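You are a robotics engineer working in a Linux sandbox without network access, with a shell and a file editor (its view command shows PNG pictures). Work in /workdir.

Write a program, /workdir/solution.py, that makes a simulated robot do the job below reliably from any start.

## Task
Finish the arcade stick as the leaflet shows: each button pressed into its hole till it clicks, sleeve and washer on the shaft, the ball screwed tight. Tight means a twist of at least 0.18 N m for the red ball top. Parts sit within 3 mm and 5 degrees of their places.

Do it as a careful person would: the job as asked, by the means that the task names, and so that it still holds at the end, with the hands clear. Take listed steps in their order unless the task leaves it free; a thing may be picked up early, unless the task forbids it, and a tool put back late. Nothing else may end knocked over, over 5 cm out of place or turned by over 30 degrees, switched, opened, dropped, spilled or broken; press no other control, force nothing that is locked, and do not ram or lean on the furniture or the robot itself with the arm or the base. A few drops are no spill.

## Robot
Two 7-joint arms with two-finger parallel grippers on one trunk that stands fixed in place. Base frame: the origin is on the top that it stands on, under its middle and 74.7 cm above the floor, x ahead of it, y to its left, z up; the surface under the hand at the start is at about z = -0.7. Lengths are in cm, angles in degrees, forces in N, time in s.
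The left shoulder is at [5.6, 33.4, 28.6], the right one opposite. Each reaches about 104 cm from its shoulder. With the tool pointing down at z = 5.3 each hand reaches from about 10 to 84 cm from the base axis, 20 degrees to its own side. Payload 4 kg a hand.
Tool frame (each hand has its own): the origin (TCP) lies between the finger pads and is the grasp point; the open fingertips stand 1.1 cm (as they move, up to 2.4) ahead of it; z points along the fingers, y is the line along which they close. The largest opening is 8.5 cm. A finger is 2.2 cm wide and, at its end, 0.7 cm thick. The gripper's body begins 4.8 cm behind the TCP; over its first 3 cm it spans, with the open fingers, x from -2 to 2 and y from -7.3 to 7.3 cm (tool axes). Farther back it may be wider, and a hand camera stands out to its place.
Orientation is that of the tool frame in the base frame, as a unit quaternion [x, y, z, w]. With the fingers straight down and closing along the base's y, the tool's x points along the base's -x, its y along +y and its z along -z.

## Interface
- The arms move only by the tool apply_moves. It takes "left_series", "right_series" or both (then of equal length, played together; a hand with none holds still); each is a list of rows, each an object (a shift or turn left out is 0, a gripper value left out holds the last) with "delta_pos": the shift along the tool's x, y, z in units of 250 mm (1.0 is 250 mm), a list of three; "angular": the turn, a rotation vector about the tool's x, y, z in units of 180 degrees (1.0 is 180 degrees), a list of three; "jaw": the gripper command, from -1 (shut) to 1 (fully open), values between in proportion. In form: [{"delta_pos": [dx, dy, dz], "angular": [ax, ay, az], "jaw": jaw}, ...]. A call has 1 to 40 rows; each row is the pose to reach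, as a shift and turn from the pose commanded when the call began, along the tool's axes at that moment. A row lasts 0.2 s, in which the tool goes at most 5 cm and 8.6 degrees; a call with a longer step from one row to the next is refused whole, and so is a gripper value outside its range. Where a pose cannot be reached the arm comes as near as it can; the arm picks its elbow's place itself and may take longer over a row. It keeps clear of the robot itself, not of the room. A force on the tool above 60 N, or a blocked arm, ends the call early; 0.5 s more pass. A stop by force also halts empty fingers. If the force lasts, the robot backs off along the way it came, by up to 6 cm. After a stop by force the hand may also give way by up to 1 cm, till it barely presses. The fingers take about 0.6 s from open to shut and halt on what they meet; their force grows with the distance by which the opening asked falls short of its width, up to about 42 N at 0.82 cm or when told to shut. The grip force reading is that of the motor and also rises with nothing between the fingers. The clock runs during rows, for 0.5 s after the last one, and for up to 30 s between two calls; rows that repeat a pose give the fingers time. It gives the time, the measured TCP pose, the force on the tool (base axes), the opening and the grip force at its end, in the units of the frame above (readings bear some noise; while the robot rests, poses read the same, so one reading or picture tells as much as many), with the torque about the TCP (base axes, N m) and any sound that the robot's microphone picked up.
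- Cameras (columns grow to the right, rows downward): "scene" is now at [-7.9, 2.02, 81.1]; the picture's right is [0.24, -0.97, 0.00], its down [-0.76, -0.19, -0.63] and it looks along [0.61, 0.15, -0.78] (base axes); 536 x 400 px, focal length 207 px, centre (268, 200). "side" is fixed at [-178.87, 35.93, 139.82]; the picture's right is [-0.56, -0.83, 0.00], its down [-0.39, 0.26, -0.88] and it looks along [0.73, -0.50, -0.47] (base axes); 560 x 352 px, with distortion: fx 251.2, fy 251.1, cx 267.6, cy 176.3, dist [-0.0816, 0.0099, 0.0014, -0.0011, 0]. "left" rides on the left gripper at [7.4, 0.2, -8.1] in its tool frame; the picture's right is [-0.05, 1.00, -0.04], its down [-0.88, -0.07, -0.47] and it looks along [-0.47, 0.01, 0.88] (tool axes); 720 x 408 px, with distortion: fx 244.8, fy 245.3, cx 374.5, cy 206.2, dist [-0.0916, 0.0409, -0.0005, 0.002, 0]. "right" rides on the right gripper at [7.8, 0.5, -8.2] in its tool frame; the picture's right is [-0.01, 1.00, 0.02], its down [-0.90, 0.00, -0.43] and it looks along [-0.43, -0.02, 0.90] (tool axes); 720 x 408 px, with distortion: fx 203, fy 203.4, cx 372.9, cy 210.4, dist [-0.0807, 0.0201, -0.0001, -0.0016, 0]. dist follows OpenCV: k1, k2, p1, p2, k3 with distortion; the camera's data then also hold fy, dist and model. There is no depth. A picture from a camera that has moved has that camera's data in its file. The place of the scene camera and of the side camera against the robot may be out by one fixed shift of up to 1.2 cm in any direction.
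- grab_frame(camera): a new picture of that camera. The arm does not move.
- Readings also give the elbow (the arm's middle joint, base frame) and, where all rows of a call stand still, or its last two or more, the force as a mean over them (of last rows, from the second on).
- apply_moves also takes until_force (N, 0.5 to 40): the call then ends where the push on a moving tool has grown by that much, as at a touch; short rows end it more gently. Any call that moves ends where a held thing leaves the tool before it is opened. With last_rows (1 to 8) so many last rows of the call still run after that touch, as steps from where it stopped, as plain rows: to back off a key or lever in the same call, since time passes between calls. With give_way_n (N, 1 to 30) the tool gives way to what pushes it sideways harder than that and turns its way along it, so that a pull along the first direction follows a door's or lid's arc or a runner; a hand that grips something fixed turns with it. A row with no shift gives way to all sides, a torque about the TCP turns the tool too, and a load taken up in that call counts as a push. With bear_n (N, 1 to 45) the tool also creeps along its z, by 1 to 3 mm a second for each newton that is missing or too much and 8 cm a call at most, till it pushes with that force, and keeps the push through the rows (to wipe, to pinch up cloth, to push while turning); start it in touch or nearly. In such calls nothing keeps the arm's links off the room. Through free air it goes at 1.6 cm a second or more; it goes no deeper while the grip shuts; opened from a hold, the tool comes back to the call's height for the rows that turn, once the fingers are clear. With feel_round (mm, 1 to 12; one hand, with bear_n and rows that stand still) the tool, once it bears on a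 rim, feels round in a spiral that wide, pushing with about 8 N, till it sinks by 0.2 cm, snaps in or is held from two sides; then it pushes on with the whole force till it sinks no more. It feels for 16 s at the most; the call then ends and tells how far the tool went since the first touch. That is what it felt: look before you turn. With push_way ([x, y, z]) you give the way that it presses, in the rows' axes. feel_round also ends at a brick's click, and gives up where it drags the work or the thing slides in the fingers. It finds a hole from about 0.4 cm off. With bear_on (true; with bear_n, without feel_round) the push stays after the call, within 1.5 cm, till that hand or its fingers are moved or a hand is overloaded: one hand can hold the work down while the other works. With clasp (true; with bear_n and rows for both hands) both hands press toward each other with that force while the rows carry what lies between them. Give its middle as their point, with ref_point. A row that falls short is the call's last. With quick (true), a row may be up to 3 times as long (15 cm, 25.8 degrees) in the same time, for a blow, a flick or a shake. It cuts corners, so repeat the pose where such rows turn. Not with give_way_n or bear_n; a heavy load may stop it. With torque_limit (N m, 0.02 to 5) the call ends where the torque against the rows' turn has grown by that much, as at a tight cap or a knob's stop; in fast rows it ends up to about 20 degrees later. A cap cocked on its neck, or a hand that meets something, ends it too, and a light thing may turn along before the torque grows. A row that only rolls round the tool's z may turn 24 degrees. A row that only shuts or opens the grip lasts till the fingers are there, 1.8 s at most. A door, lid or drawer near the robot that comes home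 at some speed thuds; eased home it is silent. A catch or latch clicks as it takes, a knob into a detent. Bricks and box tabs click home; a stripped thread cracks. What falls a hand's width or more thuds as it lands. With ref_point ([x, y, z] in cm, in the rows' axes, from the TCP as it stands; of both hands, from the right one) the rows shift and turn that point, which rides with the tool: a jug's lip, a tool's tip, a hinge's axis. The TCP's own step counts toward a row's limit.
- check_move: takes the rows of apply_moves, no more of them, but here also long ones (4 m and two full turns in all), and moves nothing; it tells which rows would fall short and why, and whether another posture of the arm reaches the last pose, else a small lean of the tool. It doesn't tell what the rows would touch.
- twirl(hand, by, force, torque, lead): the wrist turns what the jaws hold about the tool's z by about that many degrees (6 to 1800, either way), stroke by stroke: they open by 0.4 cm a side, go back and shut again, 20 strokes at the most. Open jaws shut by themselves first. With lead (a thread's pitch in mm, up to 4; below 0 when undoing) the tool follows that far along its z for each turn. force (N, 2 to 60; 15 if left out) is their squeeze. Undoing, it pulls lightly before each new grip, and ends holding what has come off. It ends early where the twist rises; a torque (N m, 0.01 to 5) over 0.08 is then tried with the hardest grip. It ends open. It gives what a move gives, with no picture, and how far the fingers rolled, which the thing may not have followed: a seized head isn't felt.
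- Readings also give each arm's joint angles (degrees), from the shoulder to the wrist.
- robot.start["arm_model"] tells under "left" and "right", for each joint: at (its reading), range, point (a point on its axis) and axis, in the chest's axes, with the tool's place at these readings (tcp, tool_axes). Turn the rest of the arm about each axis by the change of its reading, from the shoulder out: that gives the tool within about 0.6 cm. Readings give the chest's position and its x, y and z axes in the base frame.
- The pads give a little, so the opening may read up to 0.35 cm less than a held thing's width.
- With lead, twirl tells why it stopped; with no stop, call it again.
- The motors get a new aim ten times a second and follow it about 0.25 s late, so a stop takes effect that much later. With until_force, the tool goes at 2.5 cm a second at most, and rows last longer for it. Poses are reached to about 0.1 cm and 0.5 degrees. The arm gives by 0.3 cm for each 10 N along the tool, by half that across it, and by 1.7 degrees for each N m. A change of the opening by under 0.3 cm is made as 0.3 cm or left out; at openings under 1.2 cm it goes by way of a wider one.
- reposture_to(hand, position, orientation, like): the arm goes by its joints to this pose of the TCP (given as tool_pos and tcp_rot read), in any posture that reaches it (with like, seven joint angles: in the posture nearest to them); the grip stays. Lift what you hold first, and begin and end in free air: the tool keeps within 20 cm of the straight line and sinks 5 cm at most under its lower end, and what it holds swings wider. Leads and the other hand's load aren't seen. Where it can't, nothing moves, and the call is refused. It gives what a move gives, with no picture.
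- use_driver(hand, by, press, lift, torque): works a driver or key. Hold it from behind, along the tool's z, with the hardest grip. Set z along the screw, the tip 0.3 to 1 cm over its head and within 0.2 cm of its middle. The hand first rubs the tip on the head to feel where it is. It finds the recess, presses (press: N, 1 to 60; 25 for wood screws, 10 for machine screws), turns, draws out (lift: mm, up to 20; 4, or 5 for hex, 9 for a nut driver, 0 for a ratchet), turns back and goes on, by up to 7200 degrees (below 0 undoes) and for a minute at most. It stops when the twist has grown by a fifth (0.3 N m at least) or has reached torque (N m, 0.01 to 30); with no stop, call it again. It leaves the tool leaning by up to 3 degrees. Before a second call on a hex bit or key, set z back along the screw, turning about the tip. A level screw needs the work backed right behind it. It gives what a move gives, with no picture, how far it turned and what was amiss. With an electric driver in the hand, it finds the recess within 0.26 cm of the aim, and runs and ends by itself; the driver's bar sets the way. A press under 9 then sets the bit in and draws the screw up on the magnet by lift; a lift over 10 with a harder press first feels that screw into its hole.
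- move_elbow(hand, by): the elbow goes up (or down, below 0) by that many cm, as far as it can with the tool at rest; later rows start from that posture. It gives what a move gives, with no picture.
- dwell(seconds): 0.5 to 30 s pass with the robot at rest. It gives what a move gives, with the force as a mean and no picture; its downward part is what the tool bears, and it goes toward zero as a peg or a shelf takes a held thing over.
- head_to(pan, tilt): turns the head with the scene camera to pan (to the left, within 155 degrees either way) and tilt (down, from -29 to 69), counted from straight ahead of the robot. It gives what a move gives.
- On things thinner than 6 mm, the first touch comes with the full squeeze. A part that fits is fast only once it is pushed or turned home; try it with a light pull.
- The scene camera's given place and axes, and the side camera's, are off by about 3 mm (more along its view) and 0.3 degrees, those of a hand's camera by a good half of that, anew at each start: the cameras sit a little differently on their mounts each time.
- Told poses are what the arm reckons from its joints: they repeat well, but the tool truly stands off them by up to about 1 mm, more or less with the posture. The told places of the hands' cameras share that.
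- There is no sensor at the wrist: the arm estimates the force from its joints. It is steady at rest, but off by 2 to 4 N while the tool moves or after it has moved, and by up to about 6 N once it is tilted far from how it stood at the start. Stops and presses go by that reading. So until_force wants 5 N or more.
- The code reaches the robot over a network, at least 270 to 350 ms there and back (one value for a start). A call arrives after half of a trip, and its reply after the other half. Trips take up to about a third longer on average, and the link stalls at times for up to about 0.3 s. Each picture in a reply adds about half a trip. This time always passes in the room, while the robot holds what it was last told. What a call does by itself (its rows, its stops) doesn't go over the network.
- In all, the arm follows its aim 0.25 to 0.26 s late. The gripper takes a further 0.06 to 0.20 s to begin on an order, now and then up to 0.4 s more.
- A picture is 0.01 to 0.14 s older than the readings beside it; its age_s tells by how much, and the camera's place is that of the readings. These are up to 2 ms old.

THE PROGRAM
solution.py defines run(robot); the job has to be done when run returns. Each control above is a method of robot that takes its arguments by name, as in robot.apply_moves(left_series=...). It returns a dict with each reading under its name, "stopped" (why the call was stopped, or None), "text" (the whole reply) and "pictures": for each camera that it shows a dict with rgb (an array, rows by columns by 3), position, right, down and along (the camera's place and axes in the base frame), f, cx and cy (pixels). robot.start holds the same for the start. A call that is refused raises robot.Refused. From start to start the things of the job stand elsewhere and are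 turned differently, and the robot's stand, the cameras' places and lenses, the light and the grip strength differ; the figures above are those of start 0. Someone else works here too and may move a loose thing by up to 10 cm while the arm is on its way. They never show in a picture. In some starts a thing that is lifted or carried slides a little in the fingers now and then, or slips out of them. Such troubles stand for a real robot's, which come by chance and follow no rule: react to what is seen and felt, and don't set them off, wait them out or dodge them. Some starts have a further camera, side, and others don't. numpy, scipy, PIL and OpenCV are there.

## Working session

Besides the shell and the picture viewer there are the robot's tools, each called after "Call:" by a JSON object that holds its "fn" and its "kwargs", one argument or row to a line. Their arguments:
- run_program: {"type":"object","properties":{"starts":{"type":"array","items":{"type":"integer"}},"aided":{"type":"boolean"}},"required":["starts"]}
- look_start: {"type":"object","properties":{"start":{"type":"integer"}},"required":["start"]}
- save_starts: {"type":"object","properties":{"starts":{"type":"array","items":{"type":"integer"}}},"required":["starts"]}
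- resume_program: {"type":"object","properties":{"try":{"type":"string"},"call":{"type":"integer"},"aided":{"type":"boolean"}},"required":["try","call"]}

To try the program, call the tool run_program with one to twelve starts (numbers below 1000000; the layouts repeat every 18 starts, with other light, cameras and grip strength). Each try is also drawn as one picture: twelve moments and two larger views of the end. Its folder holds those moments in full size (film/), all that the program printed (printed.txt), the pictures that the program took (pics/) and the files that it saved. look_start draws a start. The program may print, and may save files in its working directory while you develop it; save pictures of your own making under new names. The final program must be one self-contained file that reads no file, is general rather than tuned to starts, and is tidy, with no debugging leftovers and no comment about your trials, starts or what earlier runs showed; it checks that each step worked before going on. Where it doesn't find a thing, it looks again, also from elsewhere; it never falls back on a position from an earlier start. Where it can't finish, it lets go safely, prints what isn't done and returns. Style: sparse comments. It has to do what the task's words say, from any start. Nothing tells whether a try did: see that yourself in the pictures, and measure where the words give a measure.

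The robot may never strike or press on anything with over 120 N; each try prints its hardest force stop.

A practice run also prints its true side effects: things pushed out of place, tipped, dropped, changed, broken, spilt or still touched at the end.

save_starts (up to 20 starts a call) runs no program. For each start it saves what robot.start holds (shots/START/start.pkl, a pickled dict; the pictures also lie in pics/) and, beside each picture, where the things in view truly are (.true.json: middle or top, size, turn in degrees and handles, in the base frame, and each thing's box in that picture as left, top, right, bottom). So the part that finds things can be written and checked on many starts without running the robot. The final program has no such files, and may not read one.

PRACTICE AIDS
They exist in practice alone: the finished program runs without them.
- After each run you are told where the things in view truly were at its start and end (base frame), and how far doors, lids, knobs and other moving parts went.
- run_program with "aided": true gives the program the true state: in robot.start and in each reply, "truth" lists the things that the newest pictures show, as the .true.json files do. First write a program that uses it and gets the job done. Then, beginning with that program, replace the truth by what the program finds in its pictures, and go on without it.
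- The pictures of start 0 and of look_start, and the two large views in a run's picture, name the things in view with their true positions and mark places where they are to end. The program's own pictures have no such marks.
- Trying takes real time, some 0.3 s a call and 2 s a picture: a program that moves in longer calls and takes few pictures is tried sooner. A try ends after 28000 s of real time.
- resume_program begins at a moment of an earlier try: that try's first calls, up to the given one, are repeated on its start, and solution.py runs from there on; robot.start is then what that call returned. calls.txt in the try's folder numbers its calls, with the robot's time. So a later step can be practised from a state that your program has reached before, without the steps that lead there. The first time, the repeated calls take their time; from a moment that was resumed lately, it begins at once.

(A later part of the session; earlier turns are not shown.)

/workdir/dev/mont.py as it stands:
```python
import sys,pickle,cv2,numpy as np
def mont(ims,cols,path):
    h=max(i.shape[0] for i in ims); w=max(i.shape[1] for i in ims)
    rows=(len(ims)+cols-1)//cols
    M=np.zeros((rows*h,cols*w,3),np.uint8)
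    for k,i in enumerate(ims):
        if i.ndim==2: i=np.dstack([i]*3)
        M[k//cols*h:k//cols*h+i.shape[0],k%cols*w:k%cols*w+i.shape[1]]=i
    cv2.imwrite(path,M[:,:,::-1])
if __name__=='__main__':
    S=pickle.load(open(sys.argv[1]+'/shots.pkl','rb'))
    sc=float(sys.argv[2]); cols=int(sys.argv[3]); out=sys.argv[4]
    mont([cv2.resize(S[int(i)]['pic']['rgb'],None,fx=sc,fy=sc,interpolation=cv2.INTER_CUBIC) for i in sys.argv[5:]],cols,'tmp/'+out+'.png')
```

```bash
cd /workdir && cat src/b_hand.py && cat src/d_dev.py && cat dev/build.py && cat dev/t.py
```

```text
class Mishap(Exception):
    """Something did not go as it should; the step may be tried again."""


def facing(yaw, lean=0):
    """Fingers down, the camera's side at this bearing, the tips leaned toward that side."""
    return turn(Z, yaw) @ turn(Y, -lean) @ np.diag([1.0, -1.0, -1.0])


def yaw_of(tool):
    return bearing(tool.rot[:, 1]) + 90


def gripper_points(width):
    """Points on the outside of the gripper and its camera, in the tool's frame."""
    tip, half = fingertip(width), width / 2
    rows = [(1.1, half, tip), (1.1, half + 0.7, tip), (1.1, half + 0.8, tip - 1.2), (1.1, half + 0.9, tip - 2.4),
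            (1.9, half + 0.3, tip - 3.7), (1.9, half + 2.4, tip - 4.0), (2.0, half + 3.5, -6.5), (4.0, 4.0, -7.5),
            (4.6, 3.0, -13), (4.6, 3.0, -18)]
    points = [(x * k, y * side, z) for x, y, z in rows for k in (-1, 0, 1) for side in (-1, 1)]
    return np.array(points + [(x, y, z) for x, z in ((6, -8.0), (10, -6.5)) for y in (-3, 0, 3)])


class Hand:
    def __init__(self, robot, name):
        self.robot, self.name, self.reading = robot, name, robot.start
        self.side = 1 if name == "left" else -1
        model = robot.start["arm_model"][name]
        joints = np.array(model["point"])[[1, 3, 5]]
        self.shoulder = joints[0] @ np.array(robot.start["chest axes"]) + robot.start["chest position"]
        self.links = norm(np.diff([*joints, model["tcp"]], axis=0))
        self.aim, self.mount = self.tool, Pose()
        self.heard = ""

    @property
    def tool(self):
        rot = Rotation.from_quat(self.reading[self.name + "_tcp_rot"])
        return Pose(self.reading[self.name + "_tool_pos"], rot.as_matrix())

    @property
    def width(self):
        return self.reading[self.name + "_width"]

    @property
    def force(self):
        return np.array(self.reading[self.name + "_wrist_force"])

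    def call(self, control, **arguments):
        reply = getattr(self.robot, control)(**arguments)
        if self.name + "_tool_pos" in reply:
            self.reading = reply
        self.heard += str(reply.get("heard", ""))
        dev_call(self, control, arguments, reply)  #D
        return reply

    def look(self):
        picture = self.call("grab_frame", camera=self.name)["pictures"][self.name]
        return View(picture, self, self.tool, self.width)

    def outward(self, point):
        return bearing(point - self.shoulder)

    def twist(self, tool):
        """How far the tool is rolled from the middle of the wrist's range."""
        return wrap(yaw_of(tool) - self.outward(tool.pos))

    def posture(self, tool):
        """The joint angles for this pose, with the elbow up."""
        upper, fore, last = self.links
        reach = tool.pos - last * tool.rot[:, 2] - self.shoulder
        cosine = (norm(reach) ** 2 - upper ** 2 - fore ** 2) / (2 * upper * fore)
        elbow = np.arccos(np.clip(cosine, -1, 1))
        shoulder = np.arccos(unit(reach)[2]) - np.arctan2(fore * np.sin(elbow), upper + fore * np.cos(elbow))
        forearm = np.append(unit(reach[:2]) * np.sin(shoulder + elbow), np.cos(shoulder + elbow))
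        bends = np.degrees([shoulder, 0, elbow - max(cosine - 1, 0), 0, np.arccos(forearm @ tool.rot[:, 2])])
        return np.array([-bearing(reach), *bends, -self.twist(tool)])

    def strain(self, tool):
        """0 for an easy pose, over 1 for one that the arm should not be asked for."""
        _, shoulder, _, elbow, _, wrist, roll = self.posture(tool)
        excess = [(shoulder - 62) / 16, (48 - elbow) / 24, (elbow - 126) / 16, (wrist - 98) / 15,
                  (abs(roll) - 70) / 80]
        return (np.maximum(excess, 0) ** 2).sum()

    def within_reach(self, tool):
        """The nearest pose at this height, in line with the shoulder, that leaves the elbow some room."""
        out = turn(Z, self.outward(tool.pos))[:, 0]
        for shift in sorted(range(-60, 20), key=abs):
            if 30 < self.posture(tool + shift * out)[3] < 138:
                return tool + shift * out
        raise Mishap("a place is out of reach")

    def path(self, start, end, stride):
        """Poses from start to end, a row apart; the tool rolls the way that the wrist allows."""
        yaws = [self.outward(pose.pos) + self.twist(pose) for pose in (start, end)]
        return self.sweep(start, end, yaws[1] - yaws[0], stride)

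    @staticmethod
    def sweep(start, end, roll, stride):
        tilt = rotvec(turn(Z, -roll) @ end.rot @ start.rot.T)
        rows = max(norm(end.pos - start.pos) / stride, np.hypot(roll, norm(tilt)) / 8, 1)
        shares = np.linspace(0, 1, int(np.ceil(rows)) + 1)[1:]
        return [Pose(start.pos + k * (end.pos - start.pos), turn(Z, k * roll) @ turn(tilt, k) @ start.rot)
                for k in shares]

    def play(self, poses, width=None, **options):
        """Plays poses as rows and keeps track of the commanded pose. Gives the reason of a stop, or None."""
        for first in range(0, len(poses), 40):
            chunk, rows = poses[first:first + 40], []
            for pose in chunk:
                shift = self.aim.inverse() * pose
                rows.append(dict(delta_pos=(shift.pos / 25).tolist(), angular=(rotvec(shift.rot) / 180).tolist()))
                if width is not None:
                    rows[-1]["jaw"] = float(np.clip(width / 4.25 - 1, -1, 1))
            reply = self.call("apply_moves", **{self.name + "_series": rows}, **options)
            short = any("out of reach" in key for key in reply)
            self.aim = chunk[-1]
            if reply["stopped"] or short or "bear_n" in options:
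                self.aim += (self.tool.pos[2] - self.aim.pos[2]) * Z
                if norm(self.aim.pos - self.tool.pos) > 0.15 or "feel_round" in options or not options:
                    self.aim = self.tool
            if reply["stopped"]:
                return reply["stopped"]
        return None

    def move(self, *goals, width=None, stride=4.0, rest=0):
        """Moves through free air."""
        poses = [pose for leg in zip((self.aim,) + goals, goals) for pose in self.path(*leg, stride)]
        stopped = self.play(poses + poses[-1:] * rest, width)
        if stopped:
            raise Mishap(stopped)
        if norm(self.tool.pos - self.aim.pos) > 0.08 or norm(rotvec(self.tool.rot.T @ self.aim.rot)) > 0.4:
            self.aim = self.tool

    def lower(self, goal, stride=0.2):
        """Goes gently to the goal, or till something is touched."""
        return self.play(self.path(self.aim, goal, stride), until_force=7)

    def bear(self, force, rows=5, shift=0, **options):
        """Presses straight down with this force."""
        if self.aim.rot[2, 2] > -0.998:
            options["push_way"] = (-self.aim.rot[2]).tolist()
        return self.play([self.aim + shift] * rows, bear_n=force, **options)

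    def grip(self, width):
        self.play([self.aim] * 2, width)

    def unwind(self, height):
        """Rises, rolls the wrist to the middle of its range, and brings the elbow up."""
        high = self.aim + max(height - self.aim.pos[2], 0) * Z
        goal = Pose(high.pos, facing(self.outward(high.pos)))
        roll = self.side * self.reading[self.name + "_joint angles"][6]
        roll += wrap(-self.twist(high) - roll)
        self.play(self.path(self.aim, high, 4.0) + self.sweep(high, goal, roll, 4.0))
        like = self.posture(goal) * [self.side, 1, 1, 1, 1, 1, self.side]
        try:
            self.call("reposture_to", hand=self.name, position=goal.pos.tolist(), like=like.tolist(),
                      orientation=Rotation.from_matrix(goal.rot).as_quat().tolist())
        except self.robot.Refused:
            self.call("move_elbow", hand=self.name, by=10)
        self.aim = self.tool


import pickle as _pk, time as _tm
np.set_printoptions(precision=2, suppress=True, linewidth=250)
_D = dict(n=0, t=0, truth=None, views=[], job=None, t0=_tm.time())


def _f(a):
    if isinstance(a, (float, np.floating)): return "%.2f" % a
    if isinstance(a, (list, tuple, np.ndarray)): return "[" + " ".join(_f(b) for b in a) + "]"
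    return str(a)


def log(*a):
    with open("log.txt", "a") as f: f.write("%d %.0fs " % (_D["n"], _D["t"]) + " ".join(_f(b) for b in a) + "\n")


def dev_start(job):
    _D["job"] = job


def dev_end(job):
    print("done", len(job.done), "sim %.0f real %.0f cpu %.0f calls %d" % (_D["t"], _tm.time() - _D["t0"], _tm.process_time(), _D["n"]))


def dev_call(hand, control, args, reply):
    _D["n"] += 1; _D["t"] = reply.get("time", _D["t"]); job = _D["job"]
    if control == "grab_frame":
        _D["truth"] = reply.get("truth")
        pic = {k: v for k, v in reply["pictures"][hand.name].items() if k != "rgb"}
        P = lambda p: p and (p.pos, p.rot)
        with open("views.pkl", "ab") as f:
            _pk.dump(dict(n=_D["n"], hand=hand.name, pic=pic, tool=P(hand.tool), width=hand.width, mount=P(hand.mount), case=P(job.case), done=len(job.done), truth=_D["truth"]), f)
        return
    o = {k: v for k, v in args.items() if "series" not in k and k not in ("position", "orientation", "hand")}
    with open("moves.txt", "a") as f:
        f.write(" ".join(_f(b) for b in (_D["n"], _D["t"], hand.name[0], control[:5], len(args.get(hand.name + "_series", [])), hand.tool.pos, "yaw %.0f" % yaw_of(hand.tool), "F", hand.force, "w", hand.width, [int(j) for j in hand.reading[hand.name + "_joint angles"]], o or "", reply["stopped"] or "", reply.get("heard", ""), [k for k in reply if "reach" in k] or "")) + "\n")
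    if reply.get("heard", "snap") != "snap" or any("reach" in k for k in reply) or (reply["stopped"] and not o):
        log("EVENT", reply["stopped"], reply.get("heard", ""), [k for k in reply if "reach" in k], hand.tool.pos)


def dev_truth(step, pose, rot=np.eye(3)):
    name = {SLEEVE: "shaft sleeve", WASHER: "dust washer", BALL: "red ball top"}.get(step.shape) or ("large " if step.shape is LARGE else "small ") + step.colour + " button"
    T = [t for t in _D["truth"] or [] if t["name"] == name]
    if not T: return ""
    h = {SLEEVE: 1.7, WASHER: .15}.get(step.shape, 1.65)
    t = min(T, key=lambda t: norm(t["centre"] - pose(h * Z)))
    return "TRUTH-est " + _f((t["centre"] - pose(h * Z)) @ rot) + " " + " ".join("%s %s" % (k, _f(v)) for k, v in t.items() if k not in ("name", "centre", "box", "yaw"))
import sys
final='final' in sys.argv
s=''.join(open('/workdir/src/'+f).read() for f in ('a_vision.py','b_hand.py','c_job.py'))
if final: s=''.join(l for l in s.splitlines(True) if not l.rstrip().endswith('#D'))
else: s+=open('/workdir/src/d_dev.py').read()+''.join(open(f).read() for f in sys.argv[1:])
open('/workdir/solution.py','w').write(s); compile(s,'solution.py','exec'); print(len(s.splitlines()),'lines')
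import sys,pickle,glob,cv2,numpy as np,time
sys.path.insert(0,'/workdir/dev'); sys.path.insert(0,'/workdir/src')
from mont import mont
from a_vision import *
np.set_printoptions(precision=2,suppress=True,linewidth=170)
class H:
    def __init__(s): s.mount=Pose()
def load(d):
    S=pickle.load(open(d+'/shots.pkl','rb')); hs={'left':H(),'right':H()}; V=[]
    for s in S:
        h=s['cam']
        if h not in hs: V.append(None); continue
        r=s['read']; v=View(s['pic'],hs[h],Pose(r[h+'_tool_pos'],Rotation.from_quat(r[h+'_tcp_rot']).as_matrix()),r[h+'_width'])
        v.truth=s['truth']; v.raw=s['pic']['rgb']; v.tag=s['tag']; V.append(v)
    return V
def draw(v,items,sc=1,mask=True):
    im=cv2.resize(v.raw,None,fx=sc,fy=sc,interpolation=cv2.INTER_CUBIC)
    if mask:
        cs,_=cv2.findContours(cv2.resize((v.clear>.5).astype(np.uint8),None,fx=sc,fy=sc),cv2.RETR_LIST,cv2.CHAIN_APPROX_NONE); cv2.drawContours(im,cs,-1,(255,0,255),1)
    for e,p in items:
        for P,T,c in shown(v,e,p):
            for u in v.pixels(P): cv2.circle(im,tuple(np.round((u+.5)*sc-.5).astype(int)),1 if sc>1.5 else 0,(0,255,0) if c!='green' else (255,0,0),-1)
    return im
def tr(v,n): return [t for t in v.truth if n in t['name']]
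def tname(s):
    return {SLEEVE:'shaft sleeve',WASHER:'dust washer',BALL:'red ball top'}.get(s.shape) or ('large ' if s.shape is LARGE else 'small ')+s.colour+' button'
KINDS=list({(s.shape,s.colour):s for s in LEAFLET}.values())
def calib(V):
    E=case_edges([])
    for idx in((4,5,6),(11,12,13)):
        T=tr(V[idx[2]],'case')[0]; vs=[V[i] for i in idx if tr(V[i],'case')[0]['centre']==T['centre']]
        q=fit(vs,E,Pose(T['centre'],turn(Z,T['yaw'])),(1,1,1,0,0,5),(.7,.5,.3,.15,.1,.1),calibrate=True)
        vs[0].hand.mount*=Pose(Z*(T['centre'][2]+.1-q.pos[2])@vs[0].camera.rot)
    return T['centre'][2]-4.4
def crop(v,items,P,half=45,sc=4):
    im=draw(v,items,sc); u=(v.pixels(P)*sc).astype(int); h=half*sc
    im=cv2.copyMakeBorder(im,h,h,h,h,0); return im[u[1]:u[1]+2*h,u[0]:u[0]+2*h]
def recs(d):
    R={}; F=sorted([f for f in glob.glob(d+'/pics/*.png') if '/000_' not in f],key=lambda f:int(f.split('/')[-1].split('_')[0]))
    with open(d+'/views.pkl','rb') as f:
        while True:
            try: r=pickle.load(f); r['file']=F[len(R)] if len(R)<len(F) else None; R[r['n']]=r
            except EOFError: return R
def view(r,off=0):
    h=H(); h.mount=Pose(*r['mount']); raw=cv2.imread(r['file'])[:,:,::-1].copy()
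    v=View(dict(r['pic'],rgb=raw),h,Pose(*r['tool']),r['width']); v.raw=raw; v.truth=r['truth']; v.case=r['case'] and Pose(*r['case']); v.done=r['done']; v.width=r['width']
    return v
def marks(v,items,sc=2):
    im=draw(v,[],sc)
    for e,p in items:
        for P,T,c in shown(v,e,p):
            o,w,rate=v.match(P,T,c,.15); uv,n=v.project(P,T)
            for u,k,oo,ww in zip(uv,n,o,w):
                f=lambda x:tuple(np.round((x+.5)*sc-.5).astype(int))
                if ww>0: cv2.line(im,f(u),f(u+k*oo),(255,0,0),1)
                cv2.circle(im,f(u),0 if sc<4 else 1,(0,255,0) if ww>0 else (0,0,255),-1)
    return im
```

```bash
cd /workdir && cat src/c_job.py
```

```text
HIGH = 34.0
TRAY_FLOOR = 0.5
WASHER_STAND = 1.3
# Where a part is taken: the height above its foot, and how far ahead of the TCP that point then lies.
GRASP = {LARGE: (2.2, 1.7), SMALL: (2.2, 1.7), SLEEVE: (2.5, 1.5), WASHER: (0.15, 1.75), BALL: (BALL_MIDDLE, 1.25)}
# The height of the foot above the panel where a part meets its place, and where it is let go.
ENTRY = {LARGE: (0, -1.05), SMALL: (0, -1.05), SLEEVE: (SHAFT_TOP, 0.3), WASHER: (SHAFT_TOP, 0.7),
         BALL: (SHAFT_TOP, 4.0)}
PITCH = 0.1
TIGHT = 0.4


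def kind(step):
    return step.shape, step.colour


def diameter(step):
    return 2 * max(step.shape)[0]


def opening(step):
    return diameter(step) + 1.2


def crowding(gap):
    return (max(0.9 - gap, 0) / 0.5) ** 2


class Job:
    def __init__(self, robot):
        self.hands = [Hand(robot, name) for name in ("left", "right")]
        self.case = None
        self.done = []
        self.surveys = []
        self.loose = []
        self.emptied = []

    @property
    def table(self):
        return self.case.pos[2] - CASE_HEIGHT if self.case else -0.3

    @property
    def fitted(self):
        return [step for step in self.done if step in BUTTONS]

    @property
    def wanted(self):
        return list({kind(step): step for step in LEAFLET if step not in self.done}.values())

    def place_of(self, step, height):
        return self.case([*step.place, height])

    def beyond_case(self, points):
        """The level distance of points from the case; below 0 over it."""
        over = np.abs(self.case.inverse()(points)[..., :2]) - CASE_HALF
        return norm(np.maximum(over, 0)) + np.minimum(over.max(-1), 0)

    def posts(self, but=None):
        """All that stands up from the trays and the panel, as rows of x, y, top and radius."""
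        shaft = (1.8, 7.3) if LEAFLET[-2] in self.done else (0.7, SHAFT_TOP)
        rows = [(*self.case([*SHAFT, shaft[1]]), shaft[0])]
        standing = [(step, self.place_of(step, step.seat)) for step in self.fitted] + self.loose
        for step, foot in standing:
            rows += [(*(foot + (top + 0.15) * Z), radius) for radius, _, top in step.shape[-2:]]
        rows = np.array(rows)
        return rows if but is None else rows[norm(rows[:, :2] - but[:2]) > 1.8]

    def gap(self, tool, width, posts):
        """The least distance of the gripper from the case's sides and from the posts."""
        points = tool(gripper_points(width))
        aside = norm(points[:, None, :2] - posts[:, :2]) - posts[:, 3]
        case = np.maximum(self.beyond_case(points), 3 * (points[:, 2] - self.case.pos[2]))
        return np.maximum(aside, 2 * (points[:, 2:] - posts[:, 2])).min(initial=case.min())

    def park(self, hand):
        yaw = 35 * hand.side
        goal = Pose([*(hand.shoulder + 45 * turn(Z, yaw)[:, 0])[:2], HIGH], facing(yaw))
        if norm(goal.pos - hand.aim.pos) > 2:
            clear = hand.aim + max(self.table + 15 - hand.aim.pos[2], 0) * Z
            high = Pose([*hand.aim.pos[:2], HIGH], facing(yaw_of(hand.aim)))
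            hand.move(clear, hand.within_reach(high), goal)

    def travel(self, hand, goal, width=None, load=0.0):
        """Goes up, across and down to the goal. load: how far a held part hangs below the TCP."""
        for other in self.hands:
            if other is not hand:
                self.park(other)
        start, height = hand.aim, HIGH
        if self.case:
            posts, line = self.posts(), np.linspace(start.pos[:2], goal.pos[:2], 40)
            near = norm(posts[:, None, :2] - line).min(1) < posts[:, 3] + 5.5
            height = posts[near, 2].max(initial=self.case.pos[2]) + 1.2 + max(load, 2.8)
        height = max(height, start.pos[2], goal.pos[2])
        up, over = (pose + (height - pose.pos[2]) * Z for pose in (start, goal))
        way = [up, over, goal]
        if height > self.table + 18:
            low = [pose + max(self.table + 15 - pose.pos[2], 0) * Z for pose in (start, goal)]
            way = [low[0], hand.within_reach(up), hand.within_reach(over), low[1], goal]
        if width is not None and way[0].pos[2] > start.pos[2] + 1:
            hand.move(way.pop(0))
        hand.move(*way, width=width, stride=2.2 if load else 4.0)

    def view_from(self, hand, point, twist=0, aside=0):
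        """A picture with the open hand at the point, or as near to it as the arm gets."""
        rot = facing(hand.outward(point) + twist)
        self.travel(hand, hand.within_reach(Pose(point + aside * rot[:, 1], rot)), 8.5)
        return hand.look()

    def survey(self, hand, point):
        """Two pictures of the table from either side of the point."""
        views = [self.view_from(hand, point, aside=side * hand.side * point[2] / 4) for side in (-1, 1)]
        self.surveys.append(views)
        return views

    def nearest_hand(self, point):
        return min(self.hands, key=lambda hand: norm(point - hand.shoulder))

    def stations(self):
        """Places from which the whole table within reach is seen."""
        left, right = self.hands
        for hand, ahead, aside in ((left, 48, 14), (left, 30, 20), (right, 66, 24), (right, 52, 10), (right, 55, 45),
                                   (left, 64, 8), (left, 32, 0), (left, 40, 45), (right, 35, 30)):
            yield hand, np.array([ahead, aside * hand.side, HIGH])

    def seek_case(self, view, unsure=()):
        """Looks for the case anywhere in the picture."""
        edges, slack = case_edges(self.fitted, unsure), 0.0 if self.case else 1.0
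        middle = np.array([*view.tool.pos[:2], self.table + CASE_HEIGHT])
        for pose in spot_case(view, self.fitted, middle, 40):
            pose = fit([view], edges, pose, (1, 1, slack, 0, 0, 5), (0.7, 0.5, 0.3, 0.15, 0.1))
            log("seek_case", pose.pos, support(view, edges, pose, 0.6))  #D
            if support(view, edges, pose, 0.6) > 0.55:
                self.case = pose
                return True
        return False

    def find_case(self, hand=None, unsure=()):
        """Finds the case from above its last known place, or else from anywhere over the table."""
        if hand:
            for twist in (0, 60, -60):
                if self.seek_case(self.view_from(hand, self.case.pos + 19 * Z, twist), unsure):
                    return
        for hand, point in self.stations():
            if any(self.seek_case(view, unsure) for view in self.survey(hand, point)[::-1]):
                return
        raise Mishap("the case is nowhere to be seen")

    def track_case(self, view, unsure=()):
        """Corrects the case's pose by a picture. False if it isn't where it was."""
        edges = case_edges(self.fitted, unsure)
        pose = fit([view], edges, self.case, (0.3, 0.3, 0, 0, 0, 0.3), (0.3, 0.2, 0.1))
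        log("track_case", pose.pos - self.case.pos, rotvec(pose.rot @ self.case.rot.T)[2], support(view, edges, pose, 0.15))  #D
        if support(view, edges, pose, 0.15) < 0.45:
            return False
        self.case = pose
        return True

    def calibrate(self, hand):
        """Finds how the camera sits on the hand, from the case seen three ways and a touch on its panel."""
        edges = case_edges([])
        for _ in range(4):
            views = []
            for twist, height in ((-85, 14), (85, 14), (0, 9)):
                views.append(self.view_from(hand, self.case.pos + height * Z, twist))
            hand.mount = Pose()
            pose = fit(views, edges, self.case, (1, 1, 1, 0, 0, 5), (0.7, 0.5, 0.3, 0.15, 0.1, 0.1), True)
            log("calibrate", pose.pos, [support(view, edges, pose, 0.3) for view in views], hand.mount.pos, rotvec(hand.mount.rot))  #D
            if min(support(view, edges, pose, 0.3) for view in views) > 0.6:
                self.case = pose
                spot = pose([-2.5, 2.8, fingertip(0)])
                self.travel(hand, Pose(spot + 1.2 * Z, facing(hand.outward(spot))), 0)
                if self.track_case(hand.look()):
                    hand.lower(hand.aim + -2.2 * Z, 0.12)
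                    log("touch", hand.tool.pos[2] - fingertip(0))  #D
                    hand.bear(8)
                    error = (hand.tool.pos[2] - spot[2]) * Z
                    log("touch", hand.tool.pos[2] - fingertip(0), error[2])  #D
                    hand.move(hand.aim + 3 * Z)
                    if norm(error) < 0.9:
                        self.case += error
                        hand.mount *= Pose(error @ views[0].camera.rot)
                        return
            hand.mount = Pose()
            self.find_case(hand)
        raise Mishap("the camera of the %s hand could not be calibrated" % hand.name)

    def sightings(self, step, views, middle=None, reach=30, least=0.45):
        """Loose parts of the step's kind in the views."""
        if middle is None:
            middle = [*views[-1].tool.pos[:2], self.table + (WASHER_STAND if step.shape is WASHER else TRAY_FLOOR)]
        found = find_parts(views, step, np.array(middle), reach)
        return [(score, pose) for score, pose in found
                if score > least and (self.beyond_case(pose.pos) > 0.4 or pose.pos[2] > self.case.pos[2] - 0.7)]

    def take_stock(self):
        """Finds the coloured parts from high up, then takes closer pictures of each group of them."""
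        coloured = [step for step in self.wanted if step.colour in HUES]
        found = []
        for index, station in enumerate(self.stations()):
            views = self.surveys[index] if index < len(self.surveys) else self.survey(*station)
            found += [(step, pose.pos) for step in coloured for _, pose in self.sightings(step, views, least=0.55)]
            if {step for step, _ in found} == set(coloured) and index >= 2:
                break
        self.loose = found
        log("stock", [(step.name, foot) for step, foot in found])  #D

    def look_closer(self, hand):
        feet = np.array([foot for _, foot in self.loose if self.nearest_hand(foot) is hand])
        if len(feet):
            self.survey(hand, np.median(feet, 0) + 18 * Z)

    def prepare(self):
        for hand in self.hands:
            hand.unwind(HIGH)
        self.find_case()
        self.take_stock()
        for hand in self.hands:
            self.calibrate(hand)
            self.look_closer(hand)

    def place_pose(self, hand, step, held, height):
        """The cheapest tool pose that brings a held part's foot to this height over its place, and its cost."""
        posts, goal = self.posts(but=self.place_of(step, 0)), self.place_of(step, ENTRY[step.shape][1])
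        options = []
        for twist in range(-130, 131, 5):
            tool = Pose(goal, turn(Z, hand.outward(goal) + twist)) * held.inverse()
            tool += max(self.case.pos[2] + 0.3 - tool(gripper_points(diameter(step)))[:, 2].min(), 0) * Z
            cost = 2 * hand.strain(tool + 3 * Z) + crowding(self.gap(tool, diameter(step) + 0.5, posts))
            options.append((cost + abs(twist) / 400, tool))
        cost, tool = min(options, key=lambda option: option[0])
        return cost, tool + (self.case.pos[2] + height - (tool * held).pos[2]) * Z

    def plan(self, step, part, hands=None):
        """The hand and the tool pose that take a standing part best, with its place in mind."""
        height, ahead = GRASP[step.shape]
        posts, options = self.posts(but=part.pos), []
        for lean, hand in itertools.product((0, 10, -10, 18, -18, 26, 34), hands or self.hands):
            penalty = abs(lean) / 25 + 0.3 * bool(lean) + 0.6 * (hand is not self.nearest_hand(part.pos))
            if options and penalty > min(option[0] for option in options):
                continue
            held = Pose(height * Z - ahead * facing(0, lean)[:, 2], facing(0, lean)).inverse()
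            penalty += self.place_pose(hand, step, held, 0)[0]
            for twist in range(-130, 131, 5):
                tool = Pose(part.pos, turn(Z, hand.outward(part.pos) + twist)) * held.inverse()
                strain = max(hand.strain(tool), hand.strain(tool + 6 * Z))
                cost = 2 * strain + crowding(self.gap(tool, opening(step), posts)) + abs(twist) / 400
                options.append((cost + penalty, hand, tool))
        cost, hand, tool = min(options, key=lambda option: option[0])
        log("plan", hand.name, cost, "twist", hand.twist(tool), "z", tool.rot[:, 2], "gap", self.gap(tool, opening(step), posts), "strain", hand.strain(tool))  #D
        return hand, tool

    def is_kind(self, step, views, part):
        """Whether no part of another shape fits the pictures better."""
        def score(shape):
            edges = part_edges(step._replace(shape=shape))
            pose = fit(views, edges, part, (0.5, 0.5, 0.2, 0, 0, 0))
            return sum(support(view, edges, pose) for view in views)
        rivals = [shape for shape in (LARGE, SMALL, BALL) if shape is not step.shape and step.colour != "black"]
        log("is_kind", score(step.shape), [score(shape) for shape in rivals])  #D
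        return all(score(shape) < score(step.shape) for shape in rivals)

    def approach(self, step, part):
        """Looks at a part from above and from just over it. Gives the hand, its grip and the part, or None."""
        edges = part_edges(step)
        for _ in range(4):
            hand, grip = self.plan(step, part)
            hover = hand.within_reach(grip + 8 * Z + -2.5 * turn(Z, yaw_of(grip))[:, 0])
            self.travel(hand, hover, opening(step))
            above = hand.look()
            found = self.sightings(step, [above], part.pos, 2.5, 0.4)
            log("above", [(score, pose.pos) for score, pose in found])  #D
            if not found:
                return None
            part = found[0][1]
            self.loose = [entry for entry in self.loose if norm(entry[1] - part.pos) > 8 or not above.sees(entry[1])]
            self.loose += [(other, pose.pos) for other in self.wanted
                           for _, pose in self.sightings(other, [above], part.pos, 8, 0.5)]
            hand, grip = self.plan(step, part, [hand])
            near = grip + 3.2 * Z
            hand.move(near + (hover.pos[2] - near.pos[2]) * Z, near)
            views = [above, hand.look()]
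            seen = fit(views, edges, part, (0.5, 0.5, 0.5, 0, 0, 0))
            log("near", seen.pos, seen.pos - part.pos, [support(view, edges, seen) for view in views], dev_truth(step, seen))  #D
            if min(support(view, edges, seen) for view in views) > 0.4:
                return (hand, grip + (seen.pos - part.pos), seen) if self.is_kind(step, views, seen) else None
        return None

    def candidates(self, step):
        """Where the part may be: by the pictures at hand, then by new ones."""
        found = [(score + 0.2 * (views[0].tool.pos[2] < HIGH - 3), pose) for views in self.surveys
                 for score, pose in self.sightings(step, views)]
        log("candidates", [(score, pose.pos) for score, pose in found])  #D
        tried = []
        for _, pose in sorted(found, key=lambda entry: -entry[0]):
            if len(tried) < 3 and all(norm(pose.pos - foot) > 1.5 for foot in self.emptied + tried):
                tried.append(pose.pos)
                yield pose
                for _, moved in self.sightings(step, self.survey(self.nearest_hand(pose.pos), pose.pos + 20 * Z))[:1]:
                    yield moved
        for station in self.stations():
            for _, pose in self.sightings(step, self.survey(*station), least=0.5)[:2]:
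                yield pose

    def fetch(self, step):
        """Takes the part. Gives the hand and the part's pose in the tool's frame."""
        for guess in self.candidates(step):
            found = self.approach(step, guess)
            if found:
                break
        else:
            raise Mishap("it is nowhere to be seen")
        hand, grip, part = found
        hand.move(grip + 2.6 * Z)
        if hand.lower(grip, 0.5) and hand.tool.pos[2] > grip.pos[2] + 0.2:
            raise Mishap("the fingers met something beside it")
        held = hand.tool.inverse() * Pose(part.pos, turn(Z, yaw_of(grip)))
        held.pos[1] = 0
        hand.grip(0)
        self.emptied.append(part.pos)
        self.loose = [entry for entry in self.loose if norm(entry[1] - part.pos) > 2]
        if abs(hand.width - diameter(step)) > 0.22:
            raise Mishap("the fingers closed to %.2f cm" % hand.width)
        self.see_held(step, hand.look(), held)  #D
        return hand, held

    def see_held(self, step, view, held):
        """The pose of the held part in the tool's frame, as the picture shows it."""
        def edges(eye):
            return [group for group in part_edges(step)(eye) if group[2] != "lit"]
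        pose = fit([view], edges, view.tool * held, (0.3, 0.3, 0.02, 0, 0, 0))
        seen = view.tool.inverse() * pose
        log("held", held.pos, "seen", seen.pos - held.pos, support(view, edges, pose, 0.2), dev_truth(step, view.tool * held, view.tool.rot))  #D
        return seen

    def insert(self, step, hand, held):
        """Brings the held part into its hole or onto the shaft, and lets it go."""
        entry, release = ENTRY[step.shape]
        load = hand.tool.pos[2] - (hand.tool * held).pos[2]
        hand.move(hand.aim + 1.5 * Z, stride=0.5)
        self.travel(hand, self.place_pose(hand, step, held, entry + 1.6)[1], load=load)
        for attempt in range(3):
            view = hand.look()
            self.see_held(step, view, held)
            if not self.track_case(view):
                raise Mishap("the case has been moved")
            start = self.place_pose(hand, step, held, entry + 0.4)[1]
            hand.move(start, stride=0.6)
            goal = start + (release - entry - 0.4) * Z
            goal += max(self.case.pos[2] + 0.3 - goal(gripper_points(hand.width))[:, 2].min(), 0) * Z
            hand.lower(goal)
            if hand.tool.pos[2] > goal.pos[2] + 0.25:
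                log("blocked", hand.tool.pos - goal.pos, hand.force)  #D
                hand.lower(goal)
            if hand.tool.pos[2] < goal.pos[2] + 0.25:
                break
            log("blocked again", hand.tool.pos - goal.pos, hand.force)  #D
            hand.look()  #D
            hand.move(start + 1.2 * Z)
        else:
            raise Mishap("it would not go in")
        if step.shape is BALL:
            self.start_thread(hand, held)
        hand.grip(hand.width + 0.6)
        hand.move(hand.aim + (3.2 if step in BUTTONS else 5.5) * Z, stride=1.2)

    def start_thread(self, hand, held):
        hand.bear(8)
        log("ball rests", (hand.tool * held).pos[2] - self.case.pos[2])  #D
        axis, start = Pose((hand.aim * held).pos), hand.aim + -0.15 * Z
        hand.play([axis * Pose(rot=turn(Z, -angle)) * axis.inverse() * start for angle in range(6, 91, 6)])

    def seen_at(self, step, views, slack):
        """How well the pictures show the part at its place, and how far above its seat."""
        edges, seat = part_edges(step), Pose(self.place_of(step, step.seat))
        if step in BUTTONS:
            edges = part_edges(step._replace(shape=step.shape[-2:]))
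        pose = fit(views, edges, seat, (0.03, 0.03, slack, 0, 0, 0))
        score = np.mean([support(view, edges, pose) for view in views])
        log("seen_at", score, pose.pos - seat.pos, dev_truth(step, seat))  #D
        return score, pose.pos[2] - seat.pos[2]

    def press(self, step, hand):
        """Presses the button with shut fingers, harder each time, till it clicks."""
        top = self.place_of(step, step.seat + 3.3)
        tool = Pose(top - fingertip(0) * hand.aim.rot[:, 2], hand.aim.rot)
        hand.grip(0)
        hand.move(tool + 0.6 * Z, stride=1.0)
        hand.heard = ""
        hand.lower(tool + -0.3 * Z)
        for force in (20, 32, 45, 45):
            log("press", hand.tool.pos[2] - tool.pos[2], hand.force, hand.heard)  #D
            if "snap" not in hand.heard or hand.tool.pos[2] > tool.pos[2] + 0.06:
                hand.bear(force, 7, 0.025 * hand.force * (1, 1, 0))
        log("pressed", hand.tool.pos[2] - tool.pos[2], hand.force, hand.heard)  #D
        hand.move(tool + 3 * Z, stride=1.5)
        if "snap" not in hand.heard:
            raise Mishap("it did not click")

    def screw(self, step, hand):
        middle = self.place_of(step, ENTRY[BALL][1] + sum(GRASP[BALL]))
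        tool = Pose(middle, facing(hand.outward(middle)))
        hand.move(tool + 5.5 * Z, width=opening(step))
        hand.move(tool, stride=1.2)
        hand.grip(0)
        hand.bear(6)
        turned = 0
        while turned < 8 * 360:
            reply = hand.call("twirl", hand=hand.name, by=720, force=20, torque=TIGHT, lead=10 * PITCH)
            hand.aim = hand.tool
            turned += reply.get("fingers rolled", 720)
            log("twirl", turned, hand.tool.pos - middle, reply["stopped"], hand.heard)  #D
            if reply["stopped"]:
                break
        hand.move(hand.aim + 5.5 * Z, stride=1.2)
        self.seen_at(step, [hand.look()], 0.5)
        hand.unwind(self.table + 22)

    def install(self, step):
        log("=====", step.name)  #D
        hand, held = self.fetch(step)
        self.insert(step, hand, held)
        score, height = self.seen_at(step, [hand.look()], 0.5)
        if score < 0.3:
            raise Mishap("it is not seen at its place")
        if step in BUTTONS:
            self.press(step, hand)
        elif step.shape is BALL:
            self.screw(step, hand)
        self.done.append(step)


def run(robot):
    job = Job(robot)
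    dev_start(job)  #D
    try:
        job.prepare()
        for step in LEAFLET:
            job.install(step)
    except (Mishap, robot.Refused) as mishap:
        print("Stopped: %s. Not done: %s." % (mishap, ", ".join(s.name for s in LEAFLET if s not in job.done)))
        for hand in job.hands:  #D
            if hand.aim.pos[2] < 25:  #D
                hand.look(); hand.play([hand.aim + Z * 4, hand.aim + Z * 8]); hand.look()  #D
    for hand in job.hands:
        job.park(hand)
    dev_end(job)  #D
```

```bash
cd /workdir && ls runs | tr '\n' ' '; for s in 0 8; do echo "== $s"; grep -n "=====" runs/012_start$s/log.txt | tail -1; tail -n 32 runs/012_start$s/log.txt | cut -c1-330; done
```

```text
002_start4 003_start4 004_start4 005_start4 006_start4 007_start4 008_start4 009_start10 009_start11 009_start17 009_start18 009_start19 009_start20 009_start21 009_start24 009_start25 009_start26 009_start5 009_start9 010_start4 010_start9 011_start4 012_start0 012_start1 012_start10 012_start11 012_start19 012_start2 012_start3 012_start5 012_start6 012_start7 012_start8 012_start9 == 0
59:120 244s ===== upper red button
97 199s ===== small white button
97 199s candidates [[0.51 [39.38 16.06 -0.24]] [0.87 [72.38 -19.50 -0.22]] [0.96 [72.33 -19.56 -0.23]]]
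97 199s plan right 0.32 twist 0.00 z [0.00 0.00 -1.00] gap 4.34 strain 0.09
100 210s above [[0.87 [72.38 -19.57 -0.06]]]
100 210s plan right 0.34 twist 0.00 z [0.00 0.00 -1.00] gap 3.22 strain 0.09
102 213s near [72.38 -19.57 -0.06] [0.00 -0.01 0.00] [0.87 0.86] TRUTH-est [-0.08 -0.03 -0.19] size [2.80 2.80 3.30] tilt 0 foot_top_z [-0.20 3.10]
102 213s is_kind 1.72 [0.50 0.50]
106 219s held [0.09 0.00 3.86] seen [-0.02 -0.01 0.00] 0.53 TRUTH-est [-0.11 0.05 0.24] size [2.80 2.80 3.30] tilt 0 foot_top_z [-0.20 3.10]
109 226s held [0.09 0.00 3.86] seen [-0.01 0.01 0.00] 0.54 TRUTH-est [-0.13 0.04 0.23] size [2.80 2.80 3.30] tilt 1 foot_top_z [5.30 8.60]
109 226s track_case [0.00 0.02 0.00] 0.03 0.93
114 233s seen_at 0.83 [0.01 0.03 0.15] TRUTH-est [0.08 0.03 0.14] size [2.80 2.80 3.30] tilt 0 foot_top_z [1.90 5.20]
117 239s press 0.15 [-0.30 -0.20 1.90] 
118 241s press 0.11 [-4.90 -4.50 20.20] 
119 243s press 0.00 [-7.40 -5.60 32.80] snap
119 243s press 0.00 [-7.40 -5.60 32.80] snap
119 243s pressed 0.00 [-7.40 -5.60 32.80] snap
120 244s ===== upper red button
120 244s candidates [[0.81 [31.12 17.89 -0.33]] [0.81 [31.38 6.91 -0.29]] [0.88 [31.14 17.77 -0.39]] [0.88 [31.31 6.78 -0.39]] [0.83 [81.09 -23.90 -0.60]] [1.08 [31.33 6.85 -0.27]] [0.97 [31.11 17.81 -0.31]] [1.17 [81.04 -23.95 -0.68]]]
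120 244s plan right 1.05 twist 0.00 z [0.31 0.04 -0.95] gap 2.90 strain 0.02
123 249s above [[0.98 [81.01 -23.96 -0.75]]]
123 249s plan right 1.05 twist 0.00 z [0.31 0.04 -0.95] gap 3.50 strain 0.02
125 252s near [81.02 -23.97 -0.51] [0.01 -0.01 0.24] [0.94 0.86] TRUTH-est [-49.72 30.87 0.26] size [3.40 3.40 3.30] tilt 0 foot_top_z [-0.20 3.10]
125 252s is_kind 1.80 [0.51 1.72]
129 259s held [-0.71 0.00 3.68] seen [-0.00 -0.02 -0.00] 0.79 TRUTH-est [-43.35 -36.70 -14.10] size [3.40 3.40 3.30] tilt 0 foot_top_z [-0.20 3.10]
132 267s held [-0.71 0.00 3.68] seen [0.00 -0.04 -0.00] 0.71 TRUTH-est [-17.92 -22.05 0.31] size [3.40 3.40 3.30] tilt 0 foot_top_z [-0.20 3.10]
132 267s track_case [0.01 -0.05 0.00] -0.00 0.88
137 275s seen_at 0.86 [-0.01 0.02 0.71] TRUTH-est [-25.69 10.53 -2.06] size [3.40 3.40 3.30] tilt 0 foot_top_z [-0.20 3.10]
140 281s press 1.42 [-2.20 -1.10 2.00] 
141 284s press 1.40 [-8.30 -5.60 20.40] 
142 286s press 1.37 [-8.70 -6.30 32.30] 
143 288s press 1.36 [-11.60 -7.60 45.40] 
144 291s pressed 1.37 [-6.80 -4.40 44.40] 
== 8
149:251 529s ===== lower red button
227 476s ===== lower white button
227 476s candidates [[0.68 [37.57 12.47 -0.28]] [0.84 [37.51 12.51 -0.57]] [0.52 [37.57 12.53 -0.40]] [1.00 [37.45 12.50 -0.37]]]
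227 476s plan left 0.11 twist 0.00 z [0.00 0.00 -1.00] gap 3.59 strain 0.00
230 489s above [[0.90 [37.47 12.48 -0.28]]]
230 489s plan left 0.11 twist 0.00 z [0.00 0.00 -1.00] gap 3.56 strain 0.00
232 494s near [37.43 12.49 -0.44] [-0.04 0.02 -0.16] [0.88 0.75] TRUTH-est [0.07 0.01 0.09] size [3.40 3.40 3.30] tilt 0 foot_top_z [-0.40 2.90]
232 494s is_kind 1.62 [0.74 1.44]
236 500s held [-0.06 0.00 3.89] seen [0.02 0.03 -0.00] 0.44 TRUTH-est [-0.00 -0.09 -0.04] size [3.40 3.40 3.30] tilt 0 foot_top_z [-0.40 2.90]
239 506s held [-0.06 0.00 3.89] seen [-0.07 0.05 -0.00] 0.60 TRUTH-est [-0.02 -0.02 -0.08] size [3.40 3.40 3.30] tilt 0 foot_top_z [5.30 8.70]
239 506s track_case [0.02 -0.00 -0.00] 0.01 0.68
244 515s seen_at 0.84 [0.00 -0.02 0.12] TRUTH-est [0.03 0.07 0.12] size [3.40 3.40 3.30] tilt 0 foot_top_z [1.70 5.00]
247 521s press 0.07 [-0.10 0.80 7.70] 
248 523s press 0.06 [-5.20 3.30 20.50] 
249 526s press 0.04 [-6.60 3.70 31.80] 
250 528s press -0.06 [-10.00 4.30 44.10] snap
250 528s pressed -0.06 [-10.00 4.30 44.10] snap
251 529s ===== lower red button
251 529s candidates [[0.75 [36.30 23.89 -0.34]] [0.68 [21.91 5.30 -0.34]] [0.84 [36.28 23.96 -0.40]] [0.76 [21.84 5.34 -0.47]] [0.80 [81.80 -20.49 -0.70]] [0.98 [36.22 24.01 -0.56]] [0.93 [21.76 5.32 -0.51]] [1.15 [81.79 -20.55 -0.84]] [1.17 [81.79 -20.55 -0.82]]]
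251 529s plan right 1.50 twist 0.00 z [0.43 0.07 -0.90] gap 3.10 strain 0.00
254 542s above [[0.97 [81.74 -20.59 -0.89]]]
254 542s plan right 1.50 twist 0.00 z [0.43 0.07 -0.90] gap 3.09 strain 0.00
256 545s near [81.74 -20.59 -0.86] [-0.00 -0.00 0.03] [0.96 0.94] TRUTH-est [-24.14 23.99 2.51] size [3.40 3.40 3.30] tilt 0 foot_top_z [1.60 4.90]
256 545s is_kind 1.90 [0.62 1.86]
260 551s held [-0.97 0.00 3.68] seen [0.01 0.11 0.00] 0.72 TRUTH-est [-16.53 -27.79 -10.82] size [3.40 3.40 3.30] tilt 0 foot_top_z [1.60 4.90]
263 560s held [-0.97 0.00 3.68] seen [-0.02 0.09 -0.01] 0.85 TRUTH-est [-1.32 4.97 3.40] size [3.40 3.40 3.30] tilt 0 foot_top_z [1.60 4.90]
263 560s track_case [-0.03 -0.02 -0.00] -0.04 0.77
268 568s seen_at 0.90 [-0.01 -0.00 0.84] TRUTH-est [1.21 -4.72 0.02] size [3.40 3.40 3.30] tilt 0 foot_top_z [1.60 4.90]
271 574s press 1.50 [-1.80 -0.60 2.30] 
272 576s press 1.46 [-6.00 -5.60 20.30] 
273 578s press 1.43 [-8.90 -7.20 31.60] 
274 581s press 1.39 [-11.70 -8.50 45.40] 
275 583s pressed 1.35 [-8.60 -5.30 44.90] 
```

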